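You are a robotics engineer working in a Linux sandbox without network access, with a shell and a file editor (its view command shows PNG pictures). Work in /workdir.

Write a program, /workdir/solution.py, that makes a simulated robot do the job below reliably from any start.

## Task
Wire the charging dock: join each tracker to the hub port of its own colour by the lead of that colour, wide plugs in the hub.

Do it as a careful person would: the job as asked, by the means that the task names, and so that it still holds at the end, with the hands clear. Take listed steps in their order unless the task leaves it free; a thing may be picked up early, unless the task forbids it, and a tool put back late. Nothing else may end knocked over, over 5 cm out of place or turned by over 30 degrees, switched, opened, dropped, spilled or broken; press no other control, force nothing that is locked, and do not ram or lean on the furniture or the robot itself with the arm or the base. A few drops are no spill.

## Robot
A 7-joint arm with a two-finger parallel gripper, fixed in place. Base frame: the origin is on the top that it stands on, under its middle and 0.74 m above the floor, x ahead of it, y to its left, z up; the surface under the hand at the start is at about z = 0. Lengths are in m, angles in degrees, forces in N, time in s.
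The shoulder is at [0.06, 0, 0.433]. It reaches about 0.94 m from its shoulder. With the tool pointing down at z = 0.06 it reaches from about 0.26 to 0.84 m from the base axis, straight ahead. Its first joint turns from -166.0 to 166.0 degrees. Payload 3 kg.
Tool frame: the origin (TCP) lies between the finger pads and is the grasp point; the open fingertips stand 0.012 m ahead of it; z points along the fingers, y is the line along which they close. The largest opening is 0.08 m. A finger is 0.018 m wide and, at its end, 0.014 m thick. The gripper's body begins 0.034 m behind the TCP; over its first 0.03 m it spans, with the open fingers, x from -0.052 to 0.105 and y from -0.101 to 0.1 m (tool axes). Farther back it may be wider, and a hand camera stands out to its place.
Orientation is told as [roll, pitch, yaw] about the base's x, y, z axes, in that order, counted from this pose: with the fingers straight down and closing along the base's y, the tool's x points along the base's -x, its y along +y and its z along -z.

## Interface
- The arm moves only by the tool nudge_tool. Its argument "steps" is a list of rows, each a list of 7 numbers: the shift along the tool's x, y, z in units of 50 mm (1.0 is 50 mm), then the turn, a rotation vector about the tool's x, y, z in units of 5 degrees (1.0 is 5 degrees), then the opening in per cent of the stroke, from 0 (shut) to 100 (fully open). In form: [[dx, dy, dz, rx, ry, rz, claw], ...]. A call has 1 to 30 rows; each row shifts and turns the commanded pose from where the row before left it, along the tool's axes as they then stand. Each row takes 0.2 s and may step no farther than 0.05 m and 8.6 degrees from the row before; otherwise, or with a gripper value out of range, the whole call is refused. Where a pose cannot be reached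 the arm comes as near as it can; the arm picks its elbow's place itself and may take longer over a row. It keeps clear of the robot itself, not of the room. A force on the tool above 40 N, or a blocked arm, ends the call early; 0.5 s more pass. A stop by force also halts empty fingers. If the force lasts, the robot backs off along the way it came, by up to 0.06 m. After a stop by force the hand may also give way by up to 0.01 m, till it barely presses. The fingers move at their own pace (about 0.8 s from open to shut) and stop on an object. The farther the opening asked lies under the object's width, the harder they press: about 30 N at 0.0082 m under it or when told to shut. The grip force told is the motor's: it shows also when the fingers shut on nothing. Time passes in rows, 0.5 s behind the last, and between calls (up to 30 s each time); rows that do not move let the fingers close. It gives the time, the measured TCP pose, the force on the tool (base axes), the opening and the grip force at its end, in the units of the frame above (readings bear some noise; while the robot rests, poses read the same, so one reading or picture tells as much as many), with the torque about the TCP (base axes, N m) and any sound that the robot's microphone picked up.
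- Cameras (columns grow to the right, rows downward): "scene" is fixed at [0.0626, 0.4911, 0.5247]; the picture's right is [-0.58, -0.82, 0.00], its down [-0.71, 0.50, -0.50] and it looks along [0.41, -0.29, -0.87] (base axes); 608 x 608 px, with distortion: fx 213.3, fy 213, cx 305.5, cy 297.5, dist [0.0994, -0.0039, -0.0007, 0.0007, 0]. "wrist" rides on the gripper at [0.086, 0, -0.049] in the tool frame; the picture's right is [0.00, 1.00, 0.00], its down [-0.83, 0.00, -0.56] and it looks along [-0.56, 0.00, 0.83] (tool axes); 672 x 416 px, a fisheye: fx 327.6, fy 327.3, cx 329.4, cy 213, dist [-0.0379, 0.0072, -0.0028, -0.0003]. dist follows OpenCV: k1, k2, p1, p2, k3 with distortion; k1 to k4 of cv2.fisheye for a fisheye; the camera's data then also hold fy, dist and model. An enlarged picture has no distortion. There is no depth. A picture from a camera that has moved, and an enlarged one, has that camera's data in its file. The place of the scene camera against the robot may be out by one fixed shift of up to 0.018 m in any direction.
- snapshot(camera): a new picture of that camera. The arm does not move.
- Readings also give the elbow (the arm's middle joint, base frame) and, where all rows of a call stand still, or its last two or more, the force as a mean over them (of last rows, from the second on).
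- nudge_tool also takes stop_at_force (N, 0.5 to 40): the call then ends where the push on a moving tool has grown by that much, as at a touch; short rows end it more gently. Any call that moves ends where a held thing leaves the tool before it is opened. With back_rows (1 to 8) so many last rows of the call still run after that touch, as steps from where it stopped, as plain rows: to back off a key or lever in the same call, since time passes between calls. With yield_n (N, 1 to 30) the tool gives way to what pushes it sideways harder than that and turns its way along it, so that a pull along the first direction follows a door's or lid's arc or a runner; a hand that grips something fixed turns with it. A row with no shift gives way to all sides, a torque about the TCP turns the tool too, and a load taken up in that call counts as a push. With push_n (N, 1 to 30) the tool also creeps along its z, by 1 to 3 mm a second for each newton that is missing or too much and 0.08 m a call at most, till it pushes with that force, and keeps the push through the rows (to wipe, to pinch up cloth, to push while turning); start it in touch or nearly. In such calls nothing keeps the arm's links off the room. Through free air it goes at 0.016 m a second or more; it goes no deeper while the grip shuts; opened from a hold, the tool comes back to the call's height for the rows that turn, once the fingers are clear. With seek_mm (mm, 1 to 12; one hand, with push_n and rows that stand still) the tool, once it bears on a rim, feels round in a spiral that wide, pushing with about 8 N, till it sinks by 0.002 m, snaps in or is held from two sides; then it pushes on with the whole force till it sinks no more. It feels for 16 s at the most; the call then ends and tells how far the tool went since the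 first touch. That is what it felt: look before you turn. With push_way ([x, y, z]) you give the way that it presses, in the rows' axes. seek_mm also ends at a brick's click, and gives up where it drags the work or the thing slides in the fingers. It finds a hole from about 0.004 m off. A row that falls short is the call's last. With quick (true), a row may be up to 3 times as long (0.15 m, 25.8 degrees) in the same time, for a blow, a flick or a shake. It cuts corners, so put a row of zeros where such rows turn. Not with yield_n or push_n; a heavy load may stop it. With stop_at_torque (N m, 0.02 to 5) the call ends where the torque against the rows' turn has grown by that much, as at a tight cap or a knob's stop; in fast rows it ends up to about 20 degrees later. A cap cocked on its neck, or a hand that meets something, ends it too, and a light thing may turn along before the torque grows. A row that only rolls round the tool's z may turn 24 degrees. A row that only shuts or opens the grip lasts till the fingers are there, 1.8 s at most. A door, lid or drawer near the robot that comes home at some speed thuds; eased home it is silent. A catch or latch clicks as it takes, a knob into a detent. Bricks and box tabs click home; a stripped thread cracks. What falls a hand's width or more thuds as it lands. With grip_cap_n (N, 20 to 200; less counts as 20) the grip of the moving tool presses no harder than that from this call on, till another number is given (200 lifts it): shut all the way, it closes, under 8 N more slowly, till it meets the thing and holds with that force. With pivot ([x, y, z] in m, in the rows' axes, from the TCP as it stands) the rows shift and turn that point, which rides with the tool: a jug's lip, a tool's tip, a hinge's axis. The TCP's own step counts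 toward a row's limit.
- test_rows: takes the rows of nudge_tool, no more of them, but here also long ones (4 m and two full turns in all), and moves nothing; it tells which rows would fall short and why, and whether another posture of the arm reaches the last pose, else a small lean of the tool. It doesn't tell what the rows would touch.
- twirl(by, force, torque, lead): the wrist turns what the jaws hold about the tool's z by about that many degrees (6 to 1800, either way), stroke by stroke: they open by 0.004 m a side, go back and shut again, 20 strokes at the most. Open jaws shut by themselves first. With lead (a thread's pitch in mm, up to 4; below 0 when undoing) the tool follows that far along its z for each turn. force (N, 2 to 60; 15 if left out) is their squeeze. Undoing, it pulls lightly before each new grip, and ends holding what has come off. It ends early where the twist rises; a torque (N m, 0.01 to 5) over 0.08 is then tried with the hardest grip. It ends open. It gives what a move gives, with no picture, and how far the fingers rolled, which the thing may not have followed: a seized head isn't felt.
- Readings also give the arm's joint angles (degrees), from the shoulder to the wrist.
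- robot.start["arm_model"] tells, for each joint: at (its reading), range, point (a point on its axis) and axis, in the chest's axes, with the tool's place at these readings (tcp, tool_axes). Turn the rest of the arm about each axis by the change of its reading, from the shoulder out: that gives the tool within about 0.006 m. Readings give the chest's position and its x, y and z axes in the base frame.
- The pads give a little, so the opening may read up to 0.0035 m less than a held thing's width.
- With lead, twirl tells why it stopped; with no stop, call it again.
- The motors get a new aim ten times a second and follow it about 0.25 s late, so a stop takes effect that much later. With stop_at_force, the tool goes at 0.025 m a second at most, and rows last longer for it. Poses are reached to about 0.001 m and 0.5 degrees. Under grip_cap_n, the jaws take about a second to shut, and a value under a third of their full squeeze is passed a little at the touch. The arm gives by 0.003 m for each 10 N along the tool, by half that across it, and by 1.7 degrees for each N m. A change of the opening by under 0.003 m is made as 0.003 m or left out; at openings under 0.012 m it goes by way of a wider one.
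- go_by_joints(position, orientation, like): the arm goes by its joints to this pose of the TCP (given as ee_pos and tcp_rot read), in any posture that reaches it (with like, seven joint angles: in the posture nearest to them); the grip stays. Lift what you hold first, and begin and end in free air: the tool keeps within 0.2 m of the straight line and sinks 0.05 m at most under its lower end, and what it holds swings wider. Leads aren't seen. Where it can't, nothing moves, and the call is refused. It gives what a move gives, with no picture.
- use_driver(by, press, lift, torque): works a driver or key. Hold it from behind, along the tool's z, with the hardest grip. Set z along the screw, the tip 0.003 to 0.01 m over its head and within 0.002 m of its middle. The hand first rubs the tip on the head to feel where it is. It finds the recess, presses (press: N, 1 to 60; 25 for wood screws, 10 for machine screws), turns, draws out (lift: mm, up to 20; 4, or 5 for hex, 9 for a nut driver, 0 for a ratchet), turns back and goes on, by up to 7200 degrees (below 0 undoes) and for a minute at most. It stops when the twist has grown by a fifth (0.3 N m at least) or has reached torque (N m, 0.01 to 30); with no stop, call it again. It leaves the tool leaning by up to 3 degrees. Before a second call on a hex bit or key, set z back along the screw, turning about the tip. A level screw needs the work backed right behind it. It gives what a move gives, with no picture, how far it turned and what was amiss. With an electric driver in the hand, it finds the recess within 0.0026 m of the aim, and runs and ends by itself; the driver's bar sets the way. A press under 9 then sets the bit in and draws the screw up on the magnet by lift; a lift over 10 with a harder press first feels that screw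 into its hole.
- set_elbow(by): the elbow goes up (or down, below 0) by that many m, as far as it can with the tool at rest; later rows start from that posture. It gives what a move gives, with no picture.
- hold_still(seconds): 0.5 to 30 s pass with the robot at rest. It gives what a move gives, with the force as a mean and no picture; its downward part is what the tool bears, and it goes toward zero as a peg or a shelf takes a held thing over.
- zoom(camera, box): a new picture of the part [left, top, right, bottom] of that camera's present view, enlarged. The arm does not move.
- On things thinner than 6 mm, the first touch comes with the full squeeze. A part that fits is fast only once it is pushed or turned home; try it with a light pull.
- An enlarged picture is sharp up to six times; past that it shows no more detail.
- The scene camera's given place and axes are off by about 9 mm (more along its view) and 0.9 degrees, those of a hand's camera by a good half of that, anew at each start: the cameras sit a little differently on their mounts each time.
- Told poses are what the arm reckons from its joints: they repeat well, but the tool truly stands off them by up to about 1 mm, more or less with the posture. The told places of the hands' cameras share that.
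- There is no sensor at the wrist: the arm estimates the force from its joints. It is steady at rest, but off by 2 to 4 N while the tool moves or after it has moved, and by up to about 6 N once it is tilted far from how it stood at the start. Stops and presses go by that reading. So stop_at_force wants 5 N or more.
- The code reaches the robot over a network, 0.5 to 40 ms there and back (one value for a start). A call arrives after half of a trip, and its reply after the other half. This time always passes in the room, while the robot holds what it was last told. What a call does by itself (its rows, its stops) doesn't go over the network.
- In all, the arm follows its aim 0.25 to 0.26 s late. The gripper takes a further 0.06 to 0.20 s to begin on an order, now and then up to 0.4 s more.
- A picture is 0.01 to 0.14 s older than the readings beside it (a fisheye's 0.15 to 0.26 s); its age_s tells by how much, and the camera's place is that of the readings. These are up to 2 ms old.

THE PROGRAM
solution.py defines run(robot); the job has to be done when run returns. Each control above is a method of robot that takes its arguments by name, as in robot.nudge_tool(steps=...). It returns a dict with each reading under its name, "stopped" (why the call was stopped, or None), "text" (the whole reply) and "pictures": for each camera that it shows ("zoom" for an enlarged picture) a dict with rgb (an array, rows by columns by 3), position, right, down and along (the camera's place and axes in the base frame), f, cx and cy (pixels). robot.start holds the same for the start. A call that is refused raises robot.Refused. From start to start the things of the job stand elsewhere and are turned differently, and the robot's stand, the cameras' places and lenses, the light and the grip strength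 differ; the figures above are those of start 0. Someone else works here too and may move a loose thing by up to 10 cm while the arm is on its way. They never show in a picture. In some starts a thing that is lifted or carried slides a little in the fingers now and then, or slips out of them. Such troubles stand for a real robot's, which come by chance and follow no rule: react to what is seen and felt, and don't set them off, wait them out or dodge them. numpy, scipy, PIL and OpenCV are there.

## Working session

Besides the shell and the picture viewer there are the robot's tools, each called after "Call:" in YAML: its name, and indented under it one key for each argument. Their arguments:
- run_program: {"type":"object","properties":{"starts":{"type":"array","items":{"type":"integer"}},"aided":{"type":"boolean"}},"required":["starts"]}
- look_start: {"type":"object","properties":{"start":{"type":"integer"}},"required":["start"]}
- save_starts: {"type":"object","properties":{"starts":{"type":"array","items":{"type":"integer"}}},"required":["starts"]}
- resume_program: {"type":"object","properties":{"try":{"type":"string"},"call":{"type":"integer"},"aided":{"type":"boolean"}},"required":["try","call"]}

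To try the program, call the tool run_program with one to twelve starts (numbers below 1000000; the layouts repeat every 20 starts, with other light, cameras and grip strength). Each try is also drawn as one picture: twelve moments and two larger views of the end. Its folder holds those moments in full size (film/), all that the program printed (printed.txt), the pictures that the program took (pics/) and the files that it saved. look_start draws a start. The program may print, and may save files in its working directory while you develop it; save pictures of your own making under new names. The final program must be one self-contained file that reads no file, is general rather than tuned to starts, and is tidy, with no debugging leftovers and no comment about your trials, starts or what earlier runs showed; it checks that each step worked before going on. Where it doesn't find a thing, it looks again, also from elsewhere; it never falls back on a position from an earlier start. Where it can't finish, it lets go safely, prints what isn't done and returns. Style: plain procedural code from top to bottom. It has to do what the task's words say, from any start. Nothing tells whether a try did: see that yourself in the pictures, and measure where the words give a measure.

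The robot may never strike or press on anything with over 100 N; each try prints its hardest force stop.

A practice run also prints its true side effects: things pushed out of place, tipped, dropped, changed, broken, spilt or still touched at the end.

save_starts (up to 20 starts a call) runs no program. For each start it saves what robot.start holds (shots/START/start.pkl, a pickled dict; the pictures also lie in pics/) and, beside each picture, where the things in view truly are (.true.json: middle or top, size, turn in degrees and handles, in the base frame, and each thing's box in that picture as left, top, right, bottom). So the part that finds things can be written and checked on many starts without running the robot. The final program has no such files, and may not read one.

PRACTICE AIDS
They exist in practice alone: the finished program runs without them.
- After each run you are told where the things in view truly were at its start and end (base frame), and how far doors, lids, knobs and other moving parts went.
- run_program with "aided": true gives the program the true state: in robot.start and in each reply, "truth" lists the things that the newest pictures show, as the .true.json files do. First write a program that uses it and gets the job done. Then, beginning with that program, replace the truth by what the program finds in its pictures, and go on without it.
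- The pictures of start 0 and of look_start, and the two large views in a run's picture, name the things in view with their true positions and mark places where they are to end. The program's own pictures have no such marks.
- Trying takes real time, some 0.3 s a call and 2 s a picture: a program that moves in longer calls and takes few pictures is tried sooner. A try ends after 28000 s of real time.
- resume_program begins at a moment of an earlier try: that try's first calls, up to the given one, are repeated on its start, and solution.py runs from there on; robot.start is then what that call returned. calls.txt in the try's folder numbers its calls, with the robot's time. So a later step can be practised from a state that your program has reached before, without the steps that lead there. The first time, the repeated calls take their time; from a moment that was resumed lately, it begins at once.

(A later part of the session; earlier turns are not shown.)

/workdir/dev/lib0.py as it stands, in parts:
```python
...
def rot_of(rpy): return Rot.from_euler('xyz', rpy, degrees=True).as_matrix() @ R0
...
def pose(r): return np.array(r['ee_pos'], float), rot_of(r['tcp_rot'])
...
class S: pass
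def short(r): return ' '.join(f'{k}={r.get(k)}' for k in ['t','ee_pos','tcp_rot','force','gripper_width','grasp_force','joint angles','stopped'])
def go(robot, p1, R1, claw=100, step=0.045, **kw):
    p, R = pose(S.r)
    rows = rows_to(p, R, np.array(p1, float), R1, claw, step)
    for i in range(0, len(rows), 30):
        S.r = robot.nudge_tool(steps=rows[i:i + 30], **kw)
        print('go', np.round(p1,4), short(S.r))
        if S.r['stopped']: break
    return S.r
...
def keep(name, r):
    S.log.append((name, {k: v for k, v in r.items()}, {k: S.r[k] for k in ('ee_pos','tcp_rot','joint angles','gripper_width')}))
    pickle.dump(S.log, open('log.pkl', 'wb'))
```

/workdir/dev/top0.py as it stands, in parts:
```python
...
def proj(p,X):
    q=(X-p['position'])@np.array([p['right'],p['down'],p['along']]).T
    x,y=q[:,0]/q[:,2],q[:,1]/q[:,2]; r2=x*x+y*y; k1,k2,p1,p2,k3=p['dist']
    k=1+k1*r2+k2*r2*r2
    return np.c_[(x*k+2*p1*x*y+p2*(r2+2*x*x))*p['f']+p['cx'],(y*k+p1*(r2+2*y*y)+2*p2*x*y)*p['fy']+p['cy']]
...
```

Call:
run_program:
  starts: [8,3]

```text
start 8: the program ran to its end; ended at 14 s after 15 calls; force stops 0; side effects: none; picture: runs/005_start8/film.png
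truly, at the start (base frame, m): red lead middle [0.373, 0.466, 0.002]; wide red plug middle [0.419, 0.372, 0.005], turned -170.0 degrees; narrow red plug middle [0.36, 0.364, 0.005], turned -170.0 degrees; yellow lead middle [0.275, 0.438, 0.002]; wide yellow plug middle [0.297, 0.337, 0.005], turned 175.0 degrees; narrow yellow plug middle [0.238, 0.343, 0.005], turned 175.0 degrees; green lead middle [0.333, 0.357, 0.007]; wide green plug middle [0.372, 0.262, 0.005], turned -177.0 degrees; narrow green plug middle [0.312, 0.26, 0.005], turned -177.0 degrees; blue lead middle [0.155, 0.432, 0.002]; wide blue plug middle [0.155, 0.328, 0.005], turned 163.0 degrees; narrow blue plug middle [0.098, 0.347, 0.005], turned 163.0 degrees; white lead middle [-0.017, 0.366, 0.002]; wide white plug middle [0.047, 0.284, 0.005], turned -159.0 degrees; narrow white plug middle [-0.01, 0.264, 0.005], turned -159.0 degrees; cooler middle [-0.158, 0.393, 0.053], turned 180.0 degrees
truly, at the end (base frame, m): red lead middle [0.373, 0.466, 0.002]; wide red plug middle [0.419, 0.372, 0.005], turned -170.0 degrees; narrow red plug middle [0.36, 0.364, 0.005], turned -170.0 degrees; yellow lead middle [0.275, 0.438, 0.002]; wide yellow plug middle [0.297, 0.337, 0.005], turned 175.0 degrees; narrow yellow plug middle [0.238, 0.343, 0.005], turned 175.0 degrees; green lead middle [0.333, 0.357, 0.007]; wide green plug middle [0.372, 0.262, 0.005], turned -177.0 degrees; narrow green plug middle [0.312, 0.26, 0.005], turned -177.0 degrees; blue lead middle [0.155, 0.432, 0.002]; wide blue plug middle [0.155, 0.328, 0.005], turned 163.0 degrees; narrow blue plug middle [0.098, 0.347, 0.005], turned 163.0 degrees; white lead middle [-0.017, 0.366, 0.002]; wide white plug middle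 [0.047, 0.284, 0.005], turned -159.0 degrees; narrow white plug middle [-0.01, 0.264, 0.005], turned -159.0 degrees
go [0.25 0.33 0.25] t=2.2 ee_pos=[0.2498, 0.3293, 0.2499] tcp_rot=[0.2, 0.2, -19.8] force=[-1.5, 1.0, 1.1] gripper_width=0.0801 grasp_force=0.2 joint angles=[38.5, -8.4, 23.0, 159.8, 7.5, 27.9, 74.4] stopped=None
t=3.2 ee_pos=[0.2499, 0.3296, 0.25] tcp_rot=[0.3, 0.0, -19.8] force=[-2.0, 1.3, 0.8] gripper_width=0.0801 grasp_force=0.1 joint angles=[38.4, -8.4, 23.1, 159.8, 7.1, 27.8, 74.7] stopped=None
go [0.2  0.33 0.2 ] t=5.3 ee_pos=[0.2004, 0.3303, 0.2006] tcp_rot=[0.1, -0.2, -60.1] force=[-2.0, -0.5, -0.4] gripper_width=0.0801 grasp_force=0.1 joint angles=[-12.6, -4.1, 83.0, 163.2, 12.9, 17.7, 118.2] stopped=None
t=6.3 ee_pos=[0.2001, 0.3303, 0.2006] tcp_rot=[0.0, -0.2, -60.0] force=[-1.8, -0.4, -0.2] gripper_width=0.0801 grasp_force=0.1 joint angles=[-12.5, -4.1, 82.9, 163.2, 12.8, 17.8, 118.2] stopped=None
go [0.15 0.33 0.12] t=7.9 ee_pos=[0.1602, 0.3303, 0.1378] tcp_rot=[-0.5, -11.8, -68.1] force=[-0.7, -1.2, -1.7] gripper_width=0.0801 grasp_force=0.0 joint angles=[-41.9, -24.8, 128.9, 155.8, 38.1, 24.3, 119.0] stopped=None
t=8.9 ee_pos=[0.1604, 0.3302, 0.1381] tcp_rot=[-0.5, -11.7, -68.1] force=[0.0, -1.8, -2.1] gripper_width=0.0801 grasp_force=0.1 joint angles=[-42.0, -24.7, 128.9, 155.8, 38.0, 24.2, 118.9] stopped=None
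go [0.3  0.33 0.12] t=11.0 ee_pos=[0.3001, 0.3311, 0.1199] tcp_rot=[0.1, -14.8, -69.9] force=[0.1, -0.4, -3.5] gripper_width=0.0801 grasp_force=0.1 joint angles=[-60.2, -40.0, 129.2, 143.2, 45.6, 30.0, 99.3] stopped=None
t=12.0 ee_pos=[0.3001, 0.331, 0.1199] tcp_rot=[0.1, -14.8, -69.9] force=[0.2, -0.5, -3.4] gripper_width=0.0801 grasp_force=0.0 joint angles=[-60.2, -40.0, 129.2, 143.2, 45.6, 30.0, 99.3] stopped=None
go [0.3  0.28 0.2 ] t=13.5 ee_pos=[0.2993, 0.281, 0.2] tcp_rot=[0.1, 14.7, -69.8] force=[-1.7, 2.5, -0.7] gripper_width=0.0801 grasp_force=0.0 joint angles=[-70.1, -1.9, 123.8, 160.9, 55.6, 16.8, 70.2] stopped=None
t=14.5 ee_pos=[0.2994, 0.2812, 0.1999] tcp_rot=[0.0, 14.6, -69.8] force=[-1.7, 2.5, -0.7] gripper_width=0.0801 grasp_force=0.0 joint angles=[-70.1, -2.0, 123.8, 160.9, 55.5, 16.8, 70.3] stopped=None

start 3: the program ran to its end; ended at 15 s after 15 calls; force stops 0; side effects: none; picture: runs/005_start3/film.png
truly, at the start (base frame, m): red lead middle [0.548, 0.388, 0.002]; wide red plug middle [0.526, 0.286, 0.005], turned 151.0 degrees; narrow red plug middle [0.474, 0.317, 0.005], turned 151.0 degrees; yellow lead middle [0.382, 0.342, 0.002]; wide yellow plug middle [0.418, 0.244, 0.005], turned -176.0 degrees; narrow yellow plug middle [0.358, 0.242, 0.005], turned -176.0 degrees; green lead middle [0.271, 0.365, 0.002]; wide green plug middle [0.304, 0.266, 0.005], turned -178.0 degrees; narrow green plug middle [0.244, 0.266, 0.005], turned -178.0 degrees; blue lead middle [0.191, 0.41, 0.002]; wide blue plug middle [0.189, 0.306, 0.005], turned 162.0 degrees; narrow blue plug middle [0.133, 0.325, 0.005], turned 162.0 degrees; white lead middle [0.021, 0.405, 0.002]; wide white plug middle [0.078, 0.318,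 0.005], turned -164.0 degrees; narrow white plug middle [0.02, 0.302, 0.005], turned -164.0 degrees; cooler middle [-0.108, 0.393, 0.053], turned 180.0 degrees
truly, at the end (base frame, m): red lead middle [0.548, 0.388, 0.002]; wide red plug middle [0.526, 0.286, 0.005], turned 151.0 degrees; narrow red plug middle [0.474, 0.317, 0.005], turned 151.0 degrees; yellow lead middle [0.382, 0.342, 0.002]; wide yellow plug middle [0.418, 0.244, 0.005], turned -176.0 degrees; narrow yellow plug middle [0.358, 0.242, 0.005], turned -176.0 degrees; green lead middle [0.271, 0.365, 0.002]; wide green plug middle [0.304, 0.266, 0.005], turned -178.0 degrees; narrow green plug middle [0.244, 0.266, 0.005], turned -178.0 degrees; blue lead middle [0.191, 0.41, 0.002]; wide blue plug middle [0.189, 0.306, 0.005], turned 162.0 degrees; narrow blue plug middle [0.133, 0.325, 0.005], turned 162.0 degrees; white lead middle [0.021, 0.405, 0.002]; wide white plug middle [0.078, 0.318, 0.005], turned -164.0 degrees; narrow white plug middle [0.02, 0.302, 0.005], turned -164.0 degrees; cooler middle [-0.108, 0.393, 0.053], turned 180.0 degrees
go [0.25 0.33 0.25] t=1.9 ee_pos=[0.2497, 0.3298, 0.2502] tcp_rot=[-0.1, 0.1, -19.7] force=[-0.2, -0.5, 0.4] gripper_width=0.08 grasp_force=0.1 joint angles=[66.2, -7.8, -6.5, 159.6, -1.7, 28.3, 80.9] stopped=None
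t=2.9 ee_pos=[0.2497, 0.33, 0.2503] tcp_rot=[-0.2, 0.1, -20.1] force=[-0.1, -0.2, 0.8] gripper_width=0.08 grasp_force=0.0 joint angles=[66.2, -7.8, -6.4, 159.6, -1.7, 28.3, 81.5] stopped=None
go [0.2  0.33 0.2 ] t=6.6 ee_pos=[0.2007, 0.3302, 0.1994] tcp_rot=[0.5, -0.2, -60.1] force=[1.3, -0.4, -0.2] gripper_width=0.08 grasp_force=0.1 joint angles=[-17.2, -24.3, 96.9, 159.3, 55.7, 29.0, 88.6] stopped=None
t=7.6 ee_pos=[0.2008, 0.3304, 0.1997] tcp_rot=[0.4, -0.1, -59.8] force=[1.5, -0.6, -0.6] gripper_width=0.08 grasp_force=0.1 joint angles=[-17.2, -24.2, 96.7, 159.3, 55.6, 29.1, 88.2] stopped=None
go [0.15 0.33 0.12] t=9.6 ee_pos=[0.1611, 0.3301, 0.1377] tcp_rot=[-0.3, -11.9, -67.8] force=[0.8, -0.3, 0.1] gripper_width=0.08 grasp_force=0.1 joint angles=[-41.6, -25.1, 128.6, 155.7, 38.3, 24.3, 118.5] stopped=None
t=10.6 ee_pos=[0.1613, 0.3302, 0.138] tcp_rot=[-0.4, -11.8, -67.7] force=[0.8, -0.2, 0.0] gripper_width=0.08 grasp_force=0.1 joint angles=[-41.6, -25.0, 128.6, 155.8, 38.4, 24.2, 118.4] stopped=None
go [0.3  0.33 0.12] t=11.9 ee_pos=[0.2993, 0.3298, 0.1204] tcp_rot=[-0.3, -14.7, -69.8] force=[-1.0, -0.9, -1.0] gripper_width=0.08 grasp_force=0.0 joint angles=[-60.7, -39.4, 129.5, 143.3, 44.9, 30.1, 99.6] stopped=None
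t=12.9 ee_pos=[0.2997, 0.3293, 0.1202] tcp_rot=[-0.1, -14.7, -69.8] force=[-0.2, -0.8, -1.3] gripper_width=0.08 grasp_force=0.1 joint angles=[-60.7, -39.4, 129.6, 143.4, 45.0, 29.8, 99.5] stopped=None
go [0.3  0.28 0.2 ] t=14.3 ee_pos=[0.2995, 0.2799, 0.1994] tcp_rot=[0.4, 15.0, -70.1] force=[0.4, 1.0, -0.1] gripper_width=0.08 grasp_force=0.0 joint angles=[-69.3, -2.2, 123.3, 160.9, 58.0, 16.6, 68.5] stopped=None
t=15.3 ee_pos=[0.2995, 0.2802, 0.1992] tcp_rot=[0.3, 14.9, -70.1] force=[0.4, 1.2, 0.1] gripper_width=0.08 grasp_force=0.1 joint angles=[-69.3, -2.3, 123.3, 160.8, 58.0, 16.7, 68.6] stopped=None
```

```bash
cd /workdir; python3 - <<'E'
import cv2, numpy as np, pickle
rows=[]
for s in (8,3):
    L=pickle.load(open(f'runs/005_start{s}/log.pkl','rb'))
    rows.append([r['pictures']['wrist']['rgb'][:,:,::-1] for n,r,_ in L][1:4])
im=np.vstack([np.hstack(r) for r in rows]); cv2.imwrite('dev/a.png',(255*(im/255.)**0.7).astype(np.uint8))
E
```

```text
(no output)
```

View /workdir/dev/a.png

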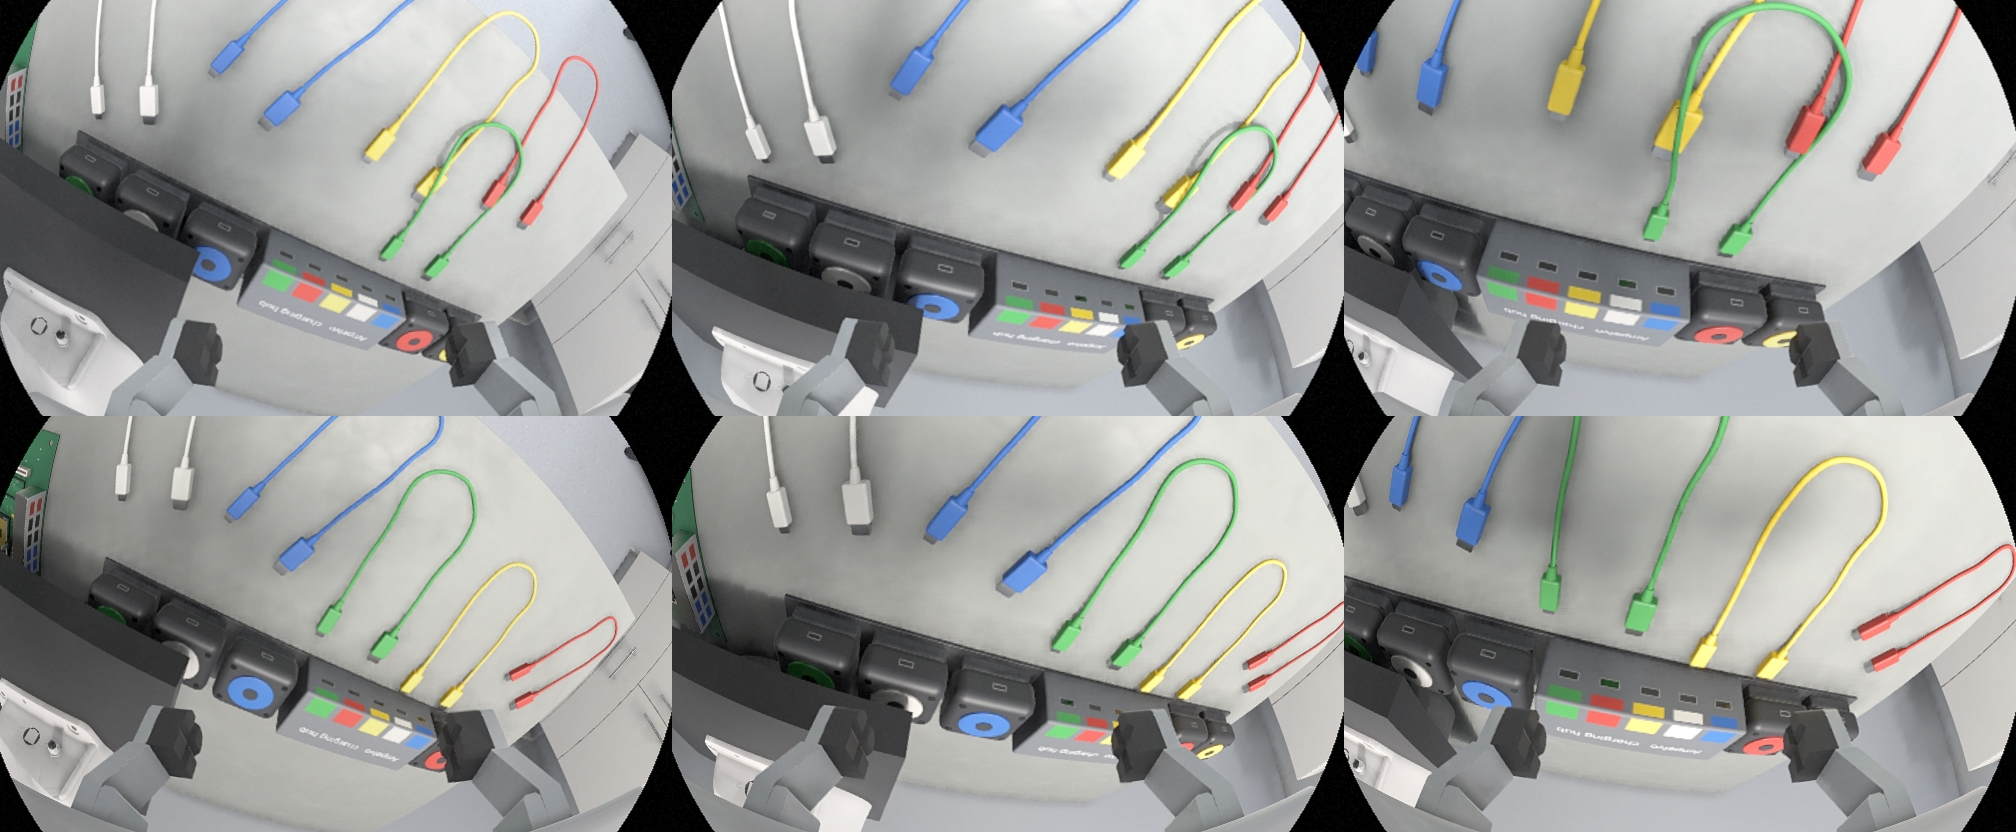

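```bash
cd /workdir; cat > dev/pl1.py <<'E'
import sys; sys.path.insert(0,'dev')
from lib0 import *
def projf(p,X):
    q=(X-p['position'])@np.array([p['right'],p['down'],p['along']]).T
    r=np.hypot(q[:,0],q[:,1]); th=np.arctan2(r,q[:,2]); k=p['dist']; t2=th*th
    td=th*(1+t2*(k[0]+t2*(k[1]+t2*(k[2]+t2*k[3]))))/np.maximum(r,1e-9)
    return np.c_[q[:,0]*td*p['f']+p['cx'],q[:,1]*td*p['fy']+p['cy']]
def rect(p,z):
    xs=np.arange(0.05,0.40,0.0007); ys=np.arange(0.28,0.10,-0.0007)
    X,Y=np.meshgrid(xs,ys); uv=projf(p,np.c_[X.ravel(),Y.ravel(),np.full(X.size,z)]).astype(np.float32).reshape(*X.shape,2)
    im=cv2.remap(p['rgb'][:,:,::-1],uv[...,0],uv[...,1],cv2.INTER_CUBIC)
    im=(255*(im/255.)**0.55).astype(np.uint8)
    for x in np.arange(0.05,0.4,0.05): k=int((x-0.05)/0.0007+.5); cv2.line(im,(k,0),(k,300),(0,255,255)); cv2.putText(im,f'{x:.2f}',(k,12),0,0.4,(0,0,255))
    for y in np.arange(0.1,0.28,0.02): k=int((0.28-y)/0.0007+.5); cv2.line(im,(0,k),(500,k),(0,255,255)); cv2.putText(im,f'{y:.2f}',(0,k),0,0.4,(0,0,255))
    return im
L=pickle.load(open(f'runs/005_start8/log.pkl','rb'))
P=[r['pictures']['wrist'] for n,r,_ in L]
cv2.imwrite('dev/a.png',np.vstack([np.hstack([rect(P[i],z) for i in (0,1,2,4)]) for z in (0.056,0.1,0.13)]))
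E
python3 dev/pl1.py
```

```text
(no output)
```

View /workdir/dev/a.png

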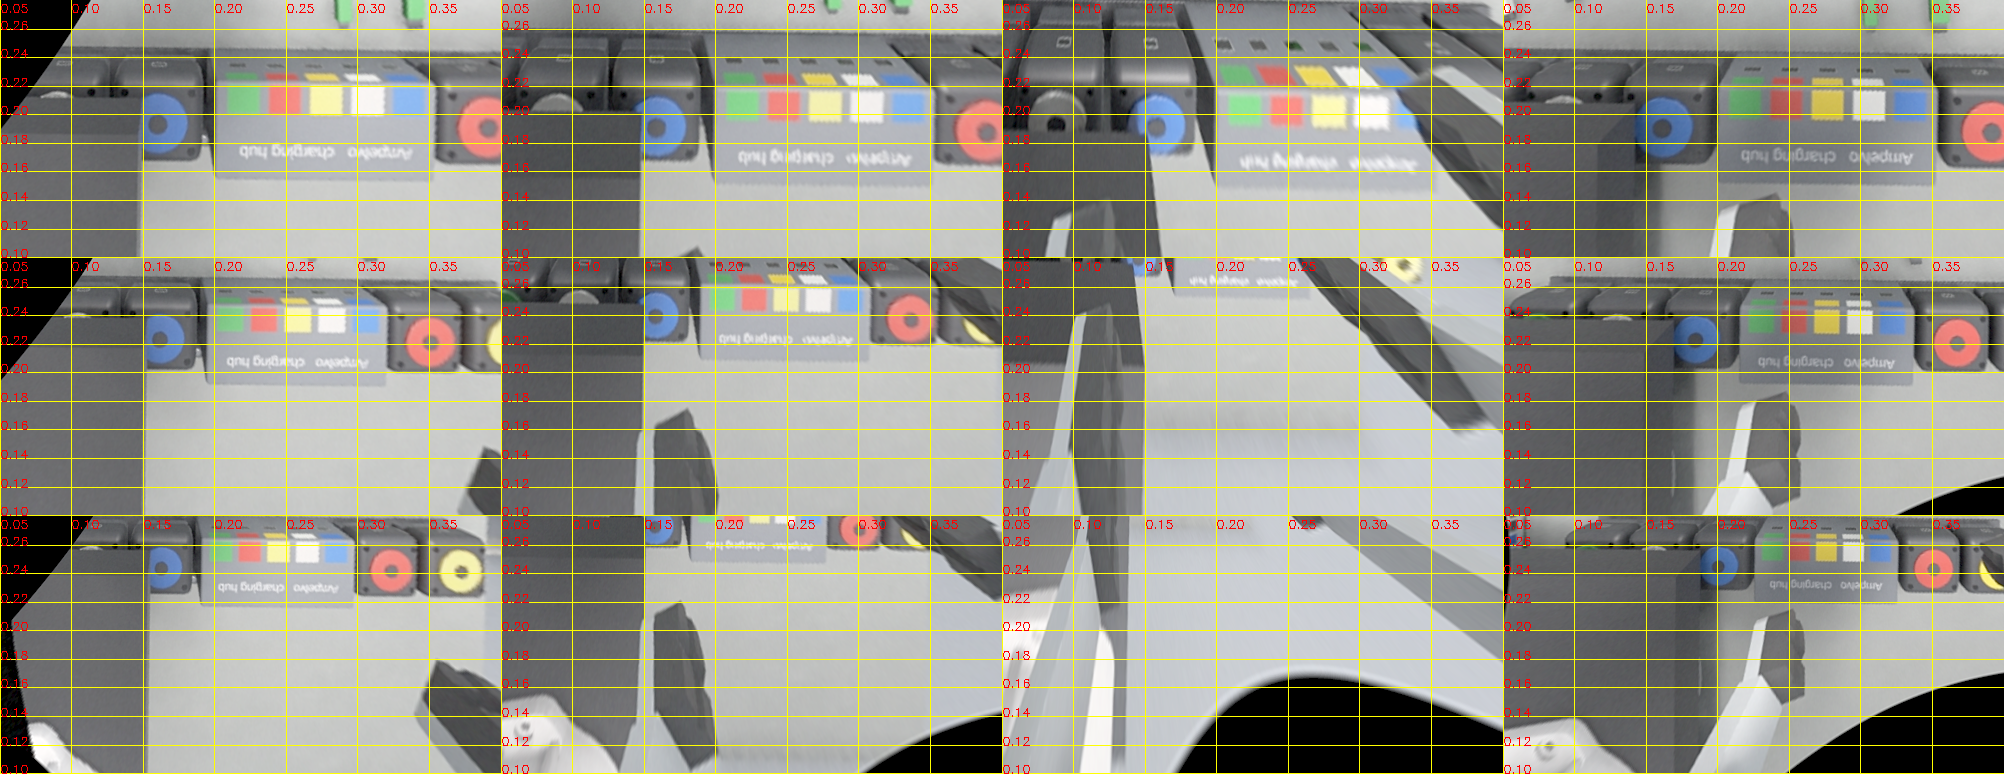

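```bash
cd /workdir; cat > dev/e4.py <<'E'
def run(robot):
    S.r = robot.start
    c = robot.start['pictures']['scene']
    cam = c['position']; a = c['along'].copy(); 
    P = np.array([cam[0], 0.33, 0.40])
    for i, rpy in enumerate([[0,0,0],[25,0,0],[0,0,90],[0,0,-50]]):
        go(robot, P, rot_of(rpy), claw=20); S.r = robot.hold_still(seconds=0.5); print(short(S.r))
        q = (P + [0,0,0.05] - cam) @ np.array([c['right'],c['down'],c['along']]).T
        u = q[:2]/q[2]; u = u*(1+0.1*(u@u))*c['f']+[c['cx'],c['cy']]
        box = [int(max(0,u[0]-100)), int(max(0,u[1]-100)), int(min(608,u[0]+100)), int(min(608,u[1]+100))]
        keep(f'w{i}', robot.zoom(camera='scene', box=box))
E
cat dev/lib0.py dev/e4.py > solution.py
```

```text
(no output)
```

Call:
run_program:
  starts: [7]

```text
start 7: the program ran to its end; ended at 10 s after 12 calls; force stops 0; side effects: none; picture: runs/006_start7/film.png
truly, at the start (base frame, m): red lead middle [0.495, 0.405, 0.002]; wide red plug middle [0.571, 0.344, 0.005], turned -152.0 degrees; narrow red plug middle [0.526, 0.301, 0.005], turned -147.0 degrees; yellow lead middle [0.453, 0.427, 0.004]; wide yellow plug middle [0.484, 0.326, 0.005], turned -178.0 degrees; narrow yellow plug middle [0.424, 0.329, 0.005], turned 179.0 degrees; green lead middle [0.354, 0.448, 0.002]; wide green plug middle [0.382, 0.348, 0.005], turned 179.0 degrees; narrow green plug middle [0.322, 0.35, 0.005], turned 179.0 degrees; blue lead middle [0.214, 0.466, 0.002]; wide blue plug middle [0.273, 0.38, 0.005], turned -163.0 degrees; narrow blue plug middle [0.215, 0.363, 0.005], turned -163.0 degrees; white lead middle [0.17, 0.402, 0.002]; wide white plug middle [0.203, 0.297, 0.005], turned 165.0 degrees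; narrow white plug middle [0.145, 0.314, 0.005], turned 165.0 degrees; cooler middle [-0.058, 0.443, 0.053], turned 180.0 degrees
truly, at the end (base frame, m): red lead middle [0.495, 0.405, 0.002]; wide red plug middle [0.571, 0.344, 0.005], turned -152.0 degrees; narrow red plug middle [0.526, 0.301, 0.005], turned -147.0 degrees; yellow lead middle [0.453, 0.427, 0.004]; wide yellow plug middle [0.484, 0.326, 0.005], turned -178.0 degrees; narrow yellow plug middle [0.424, 0.329, 0.005], turned 179.0 degrees; green lead middle [0.354, 0.448, 0.002]; wide green plug middle [0.382, 0.348, 0.005], turned 179.0 degrees; narrow green plug middle [0.322, 0.35, 0.005], turned 179.0 degrees; blue lead middle [0.214, 0.466, 0.002]; wide blue plug middle [0.273, 0.38, 0.005], turned -163.0 degrees; narrow blue plug middle [0.215, 0.363, 0.005], turned -163.0 degrees; white lead middle [0.17, 0.402, 0.002]; wide white plug middle [0.203, 0.297, 0.005], turned 165.0 degrees; narrow white plug middle [0.145, 0.314, 0.005], turned 165.0 degrees
go [0.2288 0.33   0.4   ] t=1.0 ee_pos=[0.2283, 0.3298, 0.3999] tcp_rot=[0.0, 0.0, 0.0] force=[1.1, 0.6, -1.0] gripper_width=0.0157 grasp_force=0.1 joint angles=[61.2, -29.6, 1.7, 152.8, 1.0, 56.8, 62.1] stopped=None
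t=2.0 ee_pos=[0.2285, 0.33, 0.3997] tcp_rot=[-0.1, 0.1, 0.0] force=[1.1, 0.6, -0.8] gripper_width=0.0157 grasp_force=0.0 joint angles=[61.2, -29.4, 1.7, 152.7, 1.0, 56.8, 62.2] stopped=None
go [0.2288 0.33   0.4   ] t=3.0 ee_pos=[0.2294, 0.33, 0.3989] tcp_rot=[3.6, 0.2, -0.1] force=[0.4, 0.6, 0.2] gripper_width=0.0157 grasp_force=0.0 joint angles=[61.6, -31.2, 0.5, 155.0, 2.7, 53.2, 60.5] stopped=stopped in row 3: the arm was blocked (upper arm on something outside); the commanded pose is now the measured one
t=4.0 ee_pos=[0.2294, 0.33, 0.399] tcp_rot=[3.6, 0.2, -0.1] force=[0.4, 0.5, 0.1] gripper_width=0.0157 grasp_force=0.1 joint angles=[61.6, -31.2, 0.6, 155.0, 2.7, 53.2, 60.6] stopped=None
go [0.2288 0.33   0.4   ] t=5.8 ee_pos=[0.2305, 0.341, 0.3971] tcp_rot=[3.4, -0.2, 6.1] force=[-0.2, -1.4, 0.3] gripper_width=0.0157 grasp_force=0.1 joint angles=[62.7, -28.9, 0.1, 153.5, 2.3, 52.4, 55.4] stopped=stopped in row 3: the arm was blocked (upper arm on something outside); the commanded pose is now the measured one
t=6.8 ee_pos=[0.2306, 0.3408, 0.3971] tcp_rot=[3.5, -0.2, 6.0] force=[-0.2, -1.4, 0.2] gripper_width=0.0157 grasp_force=0.0 joint angles=[62.7, -28.9, 0.1, 153.5, 2.3, 52.4, 55.4] stopped=None
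go [0.2288 0.33   0.4   ] t=9.0 ee_pos=[0.2287, 0.3304, 0.3997] tcp_rot=[-0.1, -0.1, -50.1] force=[0.7, 1.3, 1.2] gripper_width=0.0157 grasp_force=0.0 joint angles=[51.3, -29.9, 11.3, 152.6, 6.6, 57.1, 107.7] stopped=None
t=10.1 ee_pos=[0.2287, 0.3303, 0.3996] tcp_rot=[-0.1, -0.1, -50.0] force=[0.7, 1.3, 1.2] gripper_width=0.0157 grasp_force=0.1 joint angles=[51.3, -29.9, 11.3, 152.6, 6.6, 57.1, 107.6] stopped=None
```

```bash
cd /workdir; python3 - <<'E'
import cv2, numpy as np, pickle
L=pickle.load(open(f'runs/006_start7/log.pkl','rb'))
rows=[r['pictures']['zoom']['rgb'][:,:,::-1] for n,r,_ in L]
for n,r,st in L:
    p=r['pictures']['zoom']; print({k:v for k,v in p.items() if k!='rgb'},st)
cv2.imwrite('dev/a.png',np.hstack([rows[0],rows[2],rows[3]]))
E
```

```text
{'position': array([0.2288, 0.6316, 0.5283]), 'right': array([-0.9011, -0.4337,  0.    ]), 'down': array([-0.3254,  0.676 , -0.6612]), 'along': array([ 0.2867, -0.5958, -0.7502]), 'f': 851.7, 'cx': -154.3, 'cy': 838.5, 'age_s': 0.099} {'ee_pos': [0.2285, 0.33, 0.3997], 'tcp_rot': [-0.1, 0.1, 0.0], 'joint angles': [61.2, -29.4, 1.7, 152.7, 1.0, 56.8, 62.2], 'gripper_width': 0.0157}
{'position': array([0.2288, 0.6316, 0.5283]), 'right': array([-0.9011, -0.4337,  0.    ]), 'down': array([-0.3254,  0.676 , -0.6612]), 'along': array([ 0.2867, -0.5958, -0.7502]), 'f': 851.7, 'cx': -154.3, 'cy': 838.5, 'age_s': 0.065} {'ee_pos': [0.2294, 0.33, 0.399], 'tcp_rot': [3.6, 0.2, -0.1], 'joint angles': [61.6, -31.2, 0.6, 155.0, 2.7, 53.2, 60.6], 'gripper_width': 0.0157}
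{'position': array([0.2288, 0.6316, 0.5283]), 'right': array([-0.9011, -0.4337,  0.    ]), 'down': array([-0.3254,  0.676 , -0.6612]), 'along': array([ 0.2867, -0.5958, -0.7502]), 'f': 851.7, 'cx': -154.3, 'cy': 838.5, 'age_s': 0.085} {'ee_pos': [0.2306, 0.3408, 0.3971], 'tcp_rot': [3.5, -0.2, 6.0], 'joint angles': [62.7, -28.9, 0.1, 153.5, 2.3, 52.4, 55.4], 'gripper_width': 0.0157}
{'position': array([0.2288, 0.6316, 0.5283]), 'right': array([-0.9011, -0.4337,  0.    ]), 'down': array([-0.3254,  0.676 , -0.6612]), 'along': array([ 0.2867, -0.5958, -0.7502]), 'f': 851.7, 'cx': -154.3, 'cy': 838.5, 'age_s': 0.118} {'ee_pos': [0.2287, 0.3303, 0.3996], 'tcp_rot': [-0.1, -0.1, -50.0], 'joint angles': [51.3, -29.9, 11.3, 152.6, 6.6, 57.1, 107.6], 'gripper_width': 0.0157}
```

View /workdir/dev/a.png

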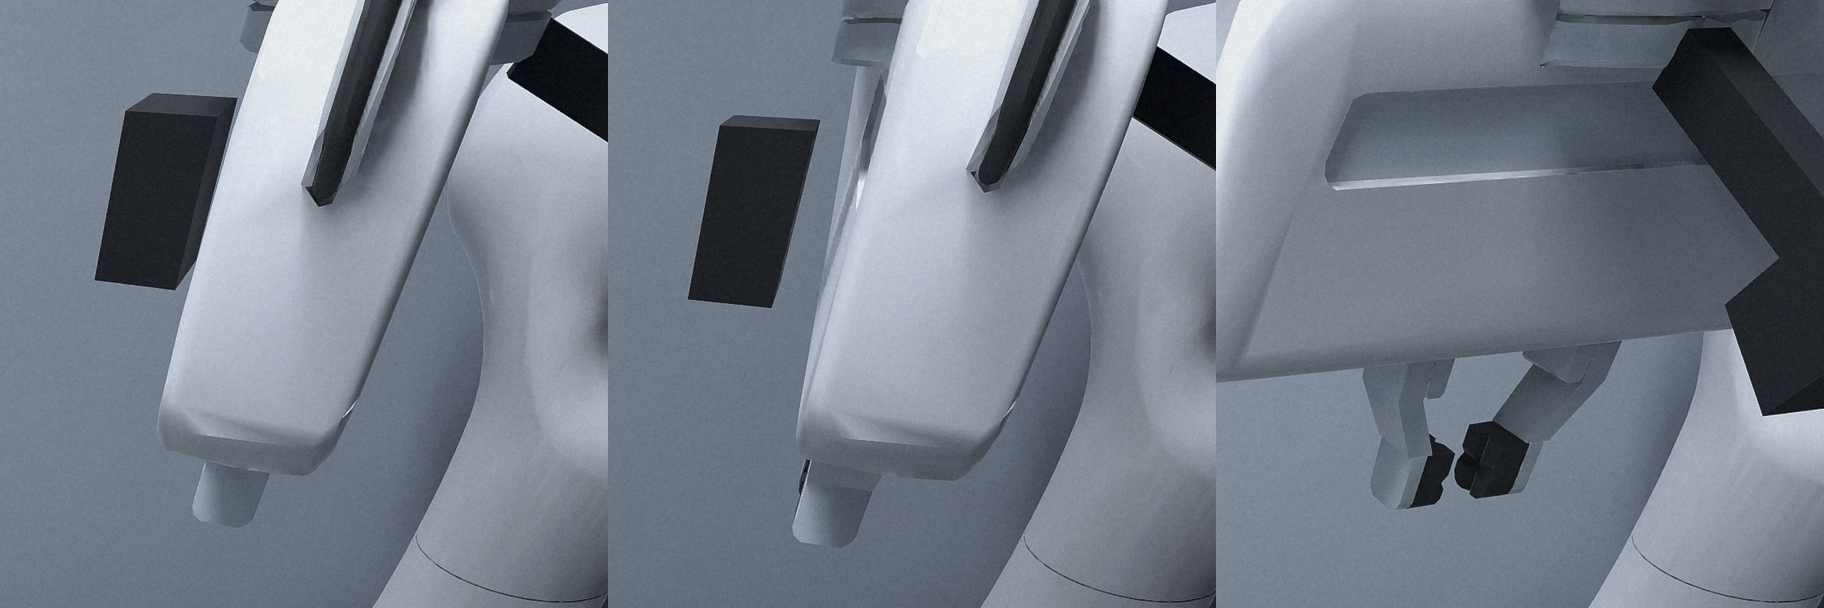

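```bash
cd /workdir; cat > dev/e5.py <<'E'
def run(robot):
    S.r = robot.start
    c = robot.start['pictures']['scene']
    cam = c['position']
    go(robot, [0.35,0.40,0.1], rot_of([0,0,0]), claw=100); S.r = robot.hold_still(seconds=0.5)
    keep('a', robot.zoom(camera='wrist', box=[130,290,242,402]))
    P = np.array([cam[0]+0.05, 0.47, 0.42])
    for i, rpy in enumerate([[0,0,-20],[0,0,35]]):
        go(robot, P, rot_of(rpy), claw=100); S.r = robot.hold_still(seconds=0.5); print(short(S.r))
        q = (P -0.04*rot_of(rpy)[:,1] - cam) @ np.array([c['right'],c['down'],c['along']]).T
        u = q[:2]/q[2]; u = u*(1+0.1*(u@u))*c['f']+[c['cx'],c['cy']]
        box = [int(max(0,u[0]-50)), int(max(0,u[1]-50)), int(min(608,u[0]+50)), int(min(608,u[1]+50))]
        keep(f'w{i}', robot.zoom(camera='scene', box=box))
E
cat dev/lib0.py dev/e5.py > solution.py
```

```text
(no output)
```

Call:
run_program:
  starts: [2]

```text
start 2: the program ran to its end; ended at 9 s after 9 calls; force stops 0; side effects: none; picture: runs/007_start2/film.png
truly, at the start (base frame, m): red lead middle [0.381, 0.537, 0.0]; wide red plug middle [0.411, 0.438, 0.005], turned -180.0 degrees; narrow red plug middle [0.351, 0.439, 0.005], turned -180.0 degrees; yellow lead middle [0.427, 0.41, 0.004]; wide yellow plug middle [0.441, 0.309, 0.005], turned 171.0 degrees; narrow yellow plug middle [0.382, 0.319, 0.005], turned 171.0 degrees; green lead middle [0.283, 0.427, 0.002]; wide green plug middle [0.25, 0.329, 0.005], turned 145.0 degrees; narrow green plug middle [0.202, 0.364, 0.005], turned 145.0 degrees; blue lead middle [0.11, 0.455, 0.002]; wide blue plug middle [0.143, 0.356, 0.005], turned -179.0 degrees; narrow blue plug middle [0.083, 0.356, 0.005], turned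 -179.0 degrees; white lead middle [0.012, 0.473, 0.002]; wide white plug middle [0.046, 0.375, 0.005], turned -178.0 degrees; narrow white plug middle [-0.014, 0.374, 0.005], turned -178.0 degrees
truly, at the end (base frame, m): red lead middle [0.381, 0.537, 0.0]; wide red plug middle [0.411, 0.438, 0.005], turned -180.0 degrees; narrow red plug middle [0.351, 0.439, 0.005], turned -180.0 degrees; yellow lead middle [0.427, 0.41, 0.004]; wide yellow plug middle [0.441, 0.309, 0.005], turned 171.0 degrees; narrow yellow plug middle [0.382, 0.319, 0.005], turned 171.0 degrees; green lead middle [0.283, 0.427, 0.002]; wide green plug middle [0.25, 0.329, 0.005], turned 145.0 degrees; narrow green plug middle [0.202, 0.364, 0.005], turned 145.0 degrees; blue lead middle [0.11, 0.455, 0.002]; wide blue plug middle [0.143, 0.356, 0.005], turned -179.0 degrees; narrow blue plug middle [0.083, 0.356, 0.005], turned -179.0 degrees; white lead middle [0.012, 0.473, 0.002]; wide white plug middle [0.046, 0.375, 0.005], turned -178.0 degrees; narrow white plug middle [-0.014, 0.374, 0.005], turned -178.0 degrees
go [0.35 0.4  0.1 ] t=1.6 ee_pos=[0.3504, 0.4002, 0.1] tcp_rot=[-0.1, 0.0, -0.1] force=[-0.8, -0.7, -1.6] gripper_width=0.0799 grasp_force=0.0 joint angles=[51.3, 31.3, 2.0, 134.8, -4.4, 14.0, 57.4] stopped=None
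go [0.2701 0.47   0.42  ] t=4.8 ee_pos=[0.2693, 0.4701, 0.4199] tcp_rot=[0.1, 0.0, -19.9] force=[-0.9, 0.0, -0.1] gripper_width=0.0799 grasp_force=0.0 joint angles=[58.5, -5.0, 7.3, 126.1, 0.7, 58.7, 85.4] stopped=None
t=5.8 ee_pos=[0.2693, 0.4702, 0.4201] tcp_rot=[0.2, 0.0, -19.8] force=[-0.9, 0.4, 0.2] gripper_width=0.0799 grasp_force=0.0 joint angles=[58.5, -5.0, 7.3, 126.1, 0.8, 58.7, 85.2] stopped=None
go [0.2701 0.47   0.42  ] t=7.8 ee_pos=[0.27, 0.4701, 0.4199] tcp_rot=[-0.2, 0.2, 35.1] force=[-0.2, -0.5, -0.5] gripper_width=0.0799 grasp_force=0.1 joint angles=[59.3, -4.7, 6.5, 125.7, 0.5, 59.2, 30.4] stopped=None
t=8.8 ee_pos=[0.2701, 0.4698, 0.42] tcp_rot=[-0.2, 0.2, 34.9] force=[-0.2, -0.6, -0.3] gripper_width=0.0799 grasp_force=0.1 joint angles=[59.3, -4.8, 6.6, 125.8, 0.5, 59.2, 30.7] stopped=None
```

```bash
cd /workdir; python3 - <<'E'
import cv2, numpy as np, pickle
L=pickle.load(open(f'runs/007_start2/log.pkl','rb'))
rows=[r['pictures']['zoom']['rgb'][:608,:,::-1] for n,r,_ in L]
im=np.hstack(rows)
cv2.imwrite('dev/a.png',(255*(im/255.)**0.5).astype(np.uint8))
E
```

```text
(no output)
```

View /workdir/dev/a.png

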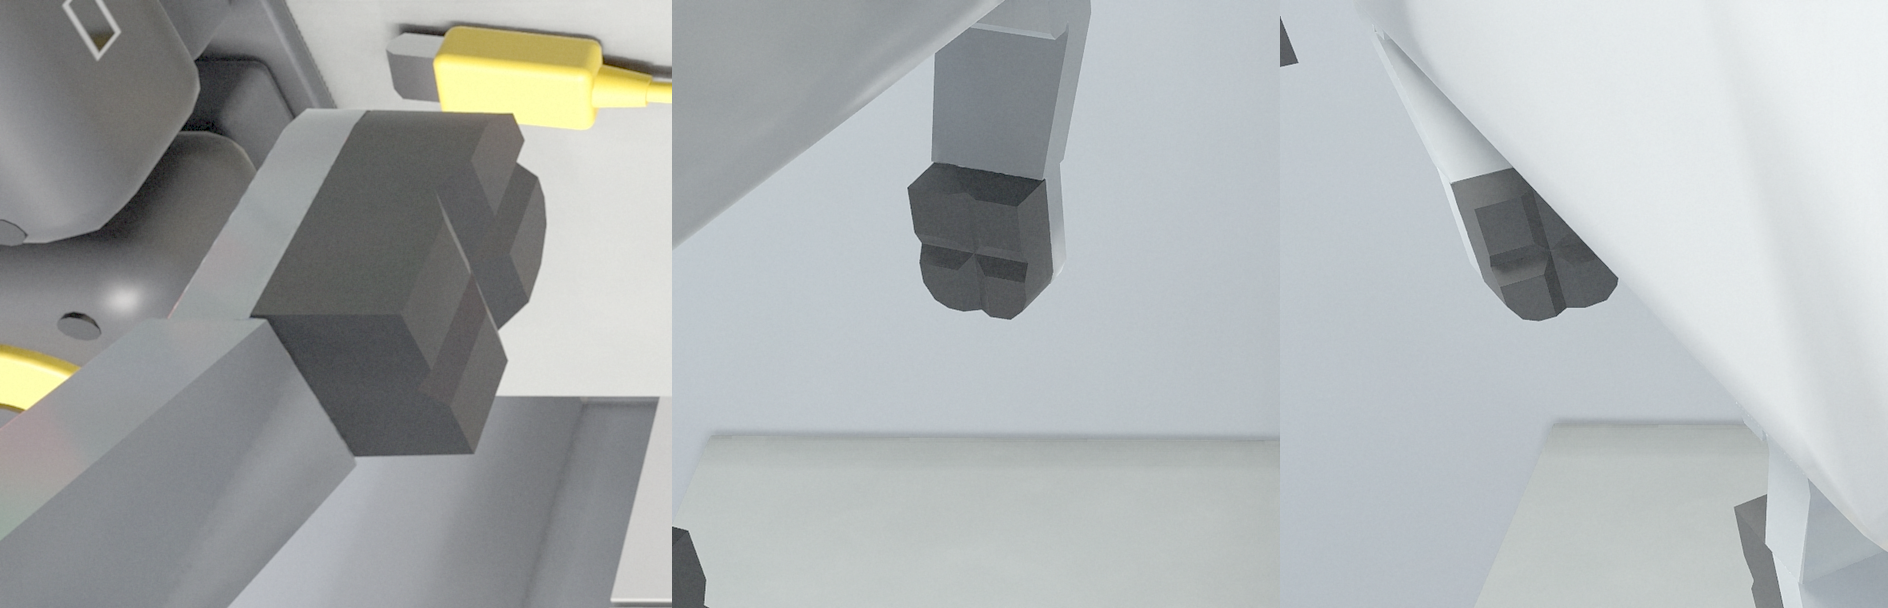

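```bash
cd /workdir; cat >> dev/lib0.py <<'E'
UP = np.array([0,0,1.])
def toolB(d, t):
    t = np.radians(t); d = np.array(d, float)
    z = -UP*np.cos(t) + d*np.sin(t); x = d*np.cos(t) + UP*np.sin(t)
    return np.array([x, np.cross(z, x), z]).T
def truth(r, name):
    for t in r['truth']:
        if t['name'] == name: return t
def tr(r, name):
    t = truth(r, name)
    return None if t is None else (t['centre'], t.get('yaw'), t.get('tilt'), t.get('foot_top_z'))
def fine(robot, p, R, claw, tol=0.0003, n=4):
    for i in range(n):
        go(robot, p, R, claw)
        q, Q = pose(S.r)
        if np.linalg.norm(q - p) < tol: break
def still(robot, claw, n=2, **kw):
    S.r = robot.nudge_tool(steps=[[0,0,0,0,0,0,claw]]*n, **kw); print('still', short(S.r)); return S.r
def shift(robot, v, claw, n=1, **kw):
    R = pose(S.r)[1]
    S.r = robot.nudge_tool(steps=[[float(a) for a in R.T@np.array(v)/0.05/n]+[0,0,0,claw]]*n, **kw); print('shift', v, short(S.r), S.r['wrist_torque'], [l for l in S.r['text'].split('\n') if l.split(':')[0] not in ('t','ee_pos','tcp_rot','force','wrist_torque','gripper_width','grasp_force','joint angles','elbow','chest position','chest axes') and not l.startswith('joints allow')]); return S.r
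def short(r): return ' '.join(f'{r.get(k)}' for k in ['t','ee_pos','tcp_rot','force','gripper_width','grasp_force','stopped'])
E
cat > dev/e6.py <<'E'
def run(robot):
    S.r = robot.start
    T = 25
    name = 'wide yellow plug'
    t = truth(robot.start, name); a = np.radians(t['yaw'] + 90); d = np.array([np.cos(a), np.sin(a), 0])
    c = np.array(t['centre']); R = toolB(d, T)
    p = c - d*0.003; p[2] = 0.08
    go(robot, p, R, 40); print(S.r['joint angles'])
    keep('a', robot.snapshot(camera='wrist'))
    p[2] = 0.02; fine(robot, p, R, 40)
    for i in range(9):
        shift(robot, [0,0,-0.001], 40)
        if abs(S.r['force'][2]) > 6: break
    shift(robot, [0,0,0.002], 40)
    keep('b', robot.zoom(camera='wrist', box=[230,190,430,390]))
    still(robot, 0, 1); still(robot, 0, 2)
    r = robot.zoom(camera='wrist', box=[230,190,430,390]); keep('c', r); print(tr(r, name))
    z0 = S.r['ee_pos'][2]
    shift(robot, [0,0,0.03], 0, 3)
    r = robot.zoom(camera='wrist', box=[230,190,430,390]); keep('d', r); print(tr(r, name))
    D = np.array([0,-1.,0]); R = toolB(D, T)
    port = np.array([0.3754, 0.2708, 0.034])
    p = port - D*(0.0255+0.006) + UP*(z0-0.0045)
    go(robot, p - D*0.02, R, 0, step=0.02); fine(robot, p, R, 0); print(S.r['joint angles'])
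    r = robot.zoom(camera='wrist', box=[230,190,430,390]); keep('e', r); print(tr(r, name))
    for i in range(14):
        shift(robot, D*0.0015, 0)
        if abs(S.r['force'][1]) > 25: break
    r = robot.zoom(camera='wrist', box=[230,190,430,390]); keep('f', r); print(tr(r, name))
    keep('g', robot.snapshot(camera='scene'))
E
cat dev/lib0.py dev/e6.py > solution.py
cat > dev/show.py <<'E'
import sys, cv2, numpy as np, pickle
L=pickle.load(open(f'runs/{sys.argv[1]}/log.pkl','rb'))
sel=sys.argv[2].split(',') if len(sys.argv)>2 and sys.argv[2] else None
sz=int(sys.argv[3]) if len(sys.argv)>3 else 480
ims=[]
for n,r,_ in L:
    if sel and n not in sel: continue
    im=list(r['pictures'].values())[0]['rgb'][:,:,::-1]; k=sz/max(im.shape); im=cv2.resize(im,None,fx=k,fy=k,interpolation=cv2.INTER_AREA)
    o=np.zeros((sz,sz,3),np.uint8); o[:im.shape[0],:im.shape[1]]=im[:sz,:sz]; cv2.putText(o,n,(5,20),0,0.7,(255,0,255),2); ims.append(o)
nc=min(len(ims),max(1,1920//sz))
while len(ims)%nc: ims.append(ims[0]*0)
cv2.imwrite('dev/a.png',np.vstack([np.hstack(ims[i:i+nc]) for i in range(0,len(ims),nc)]))
E
```

```text
(no output)
```

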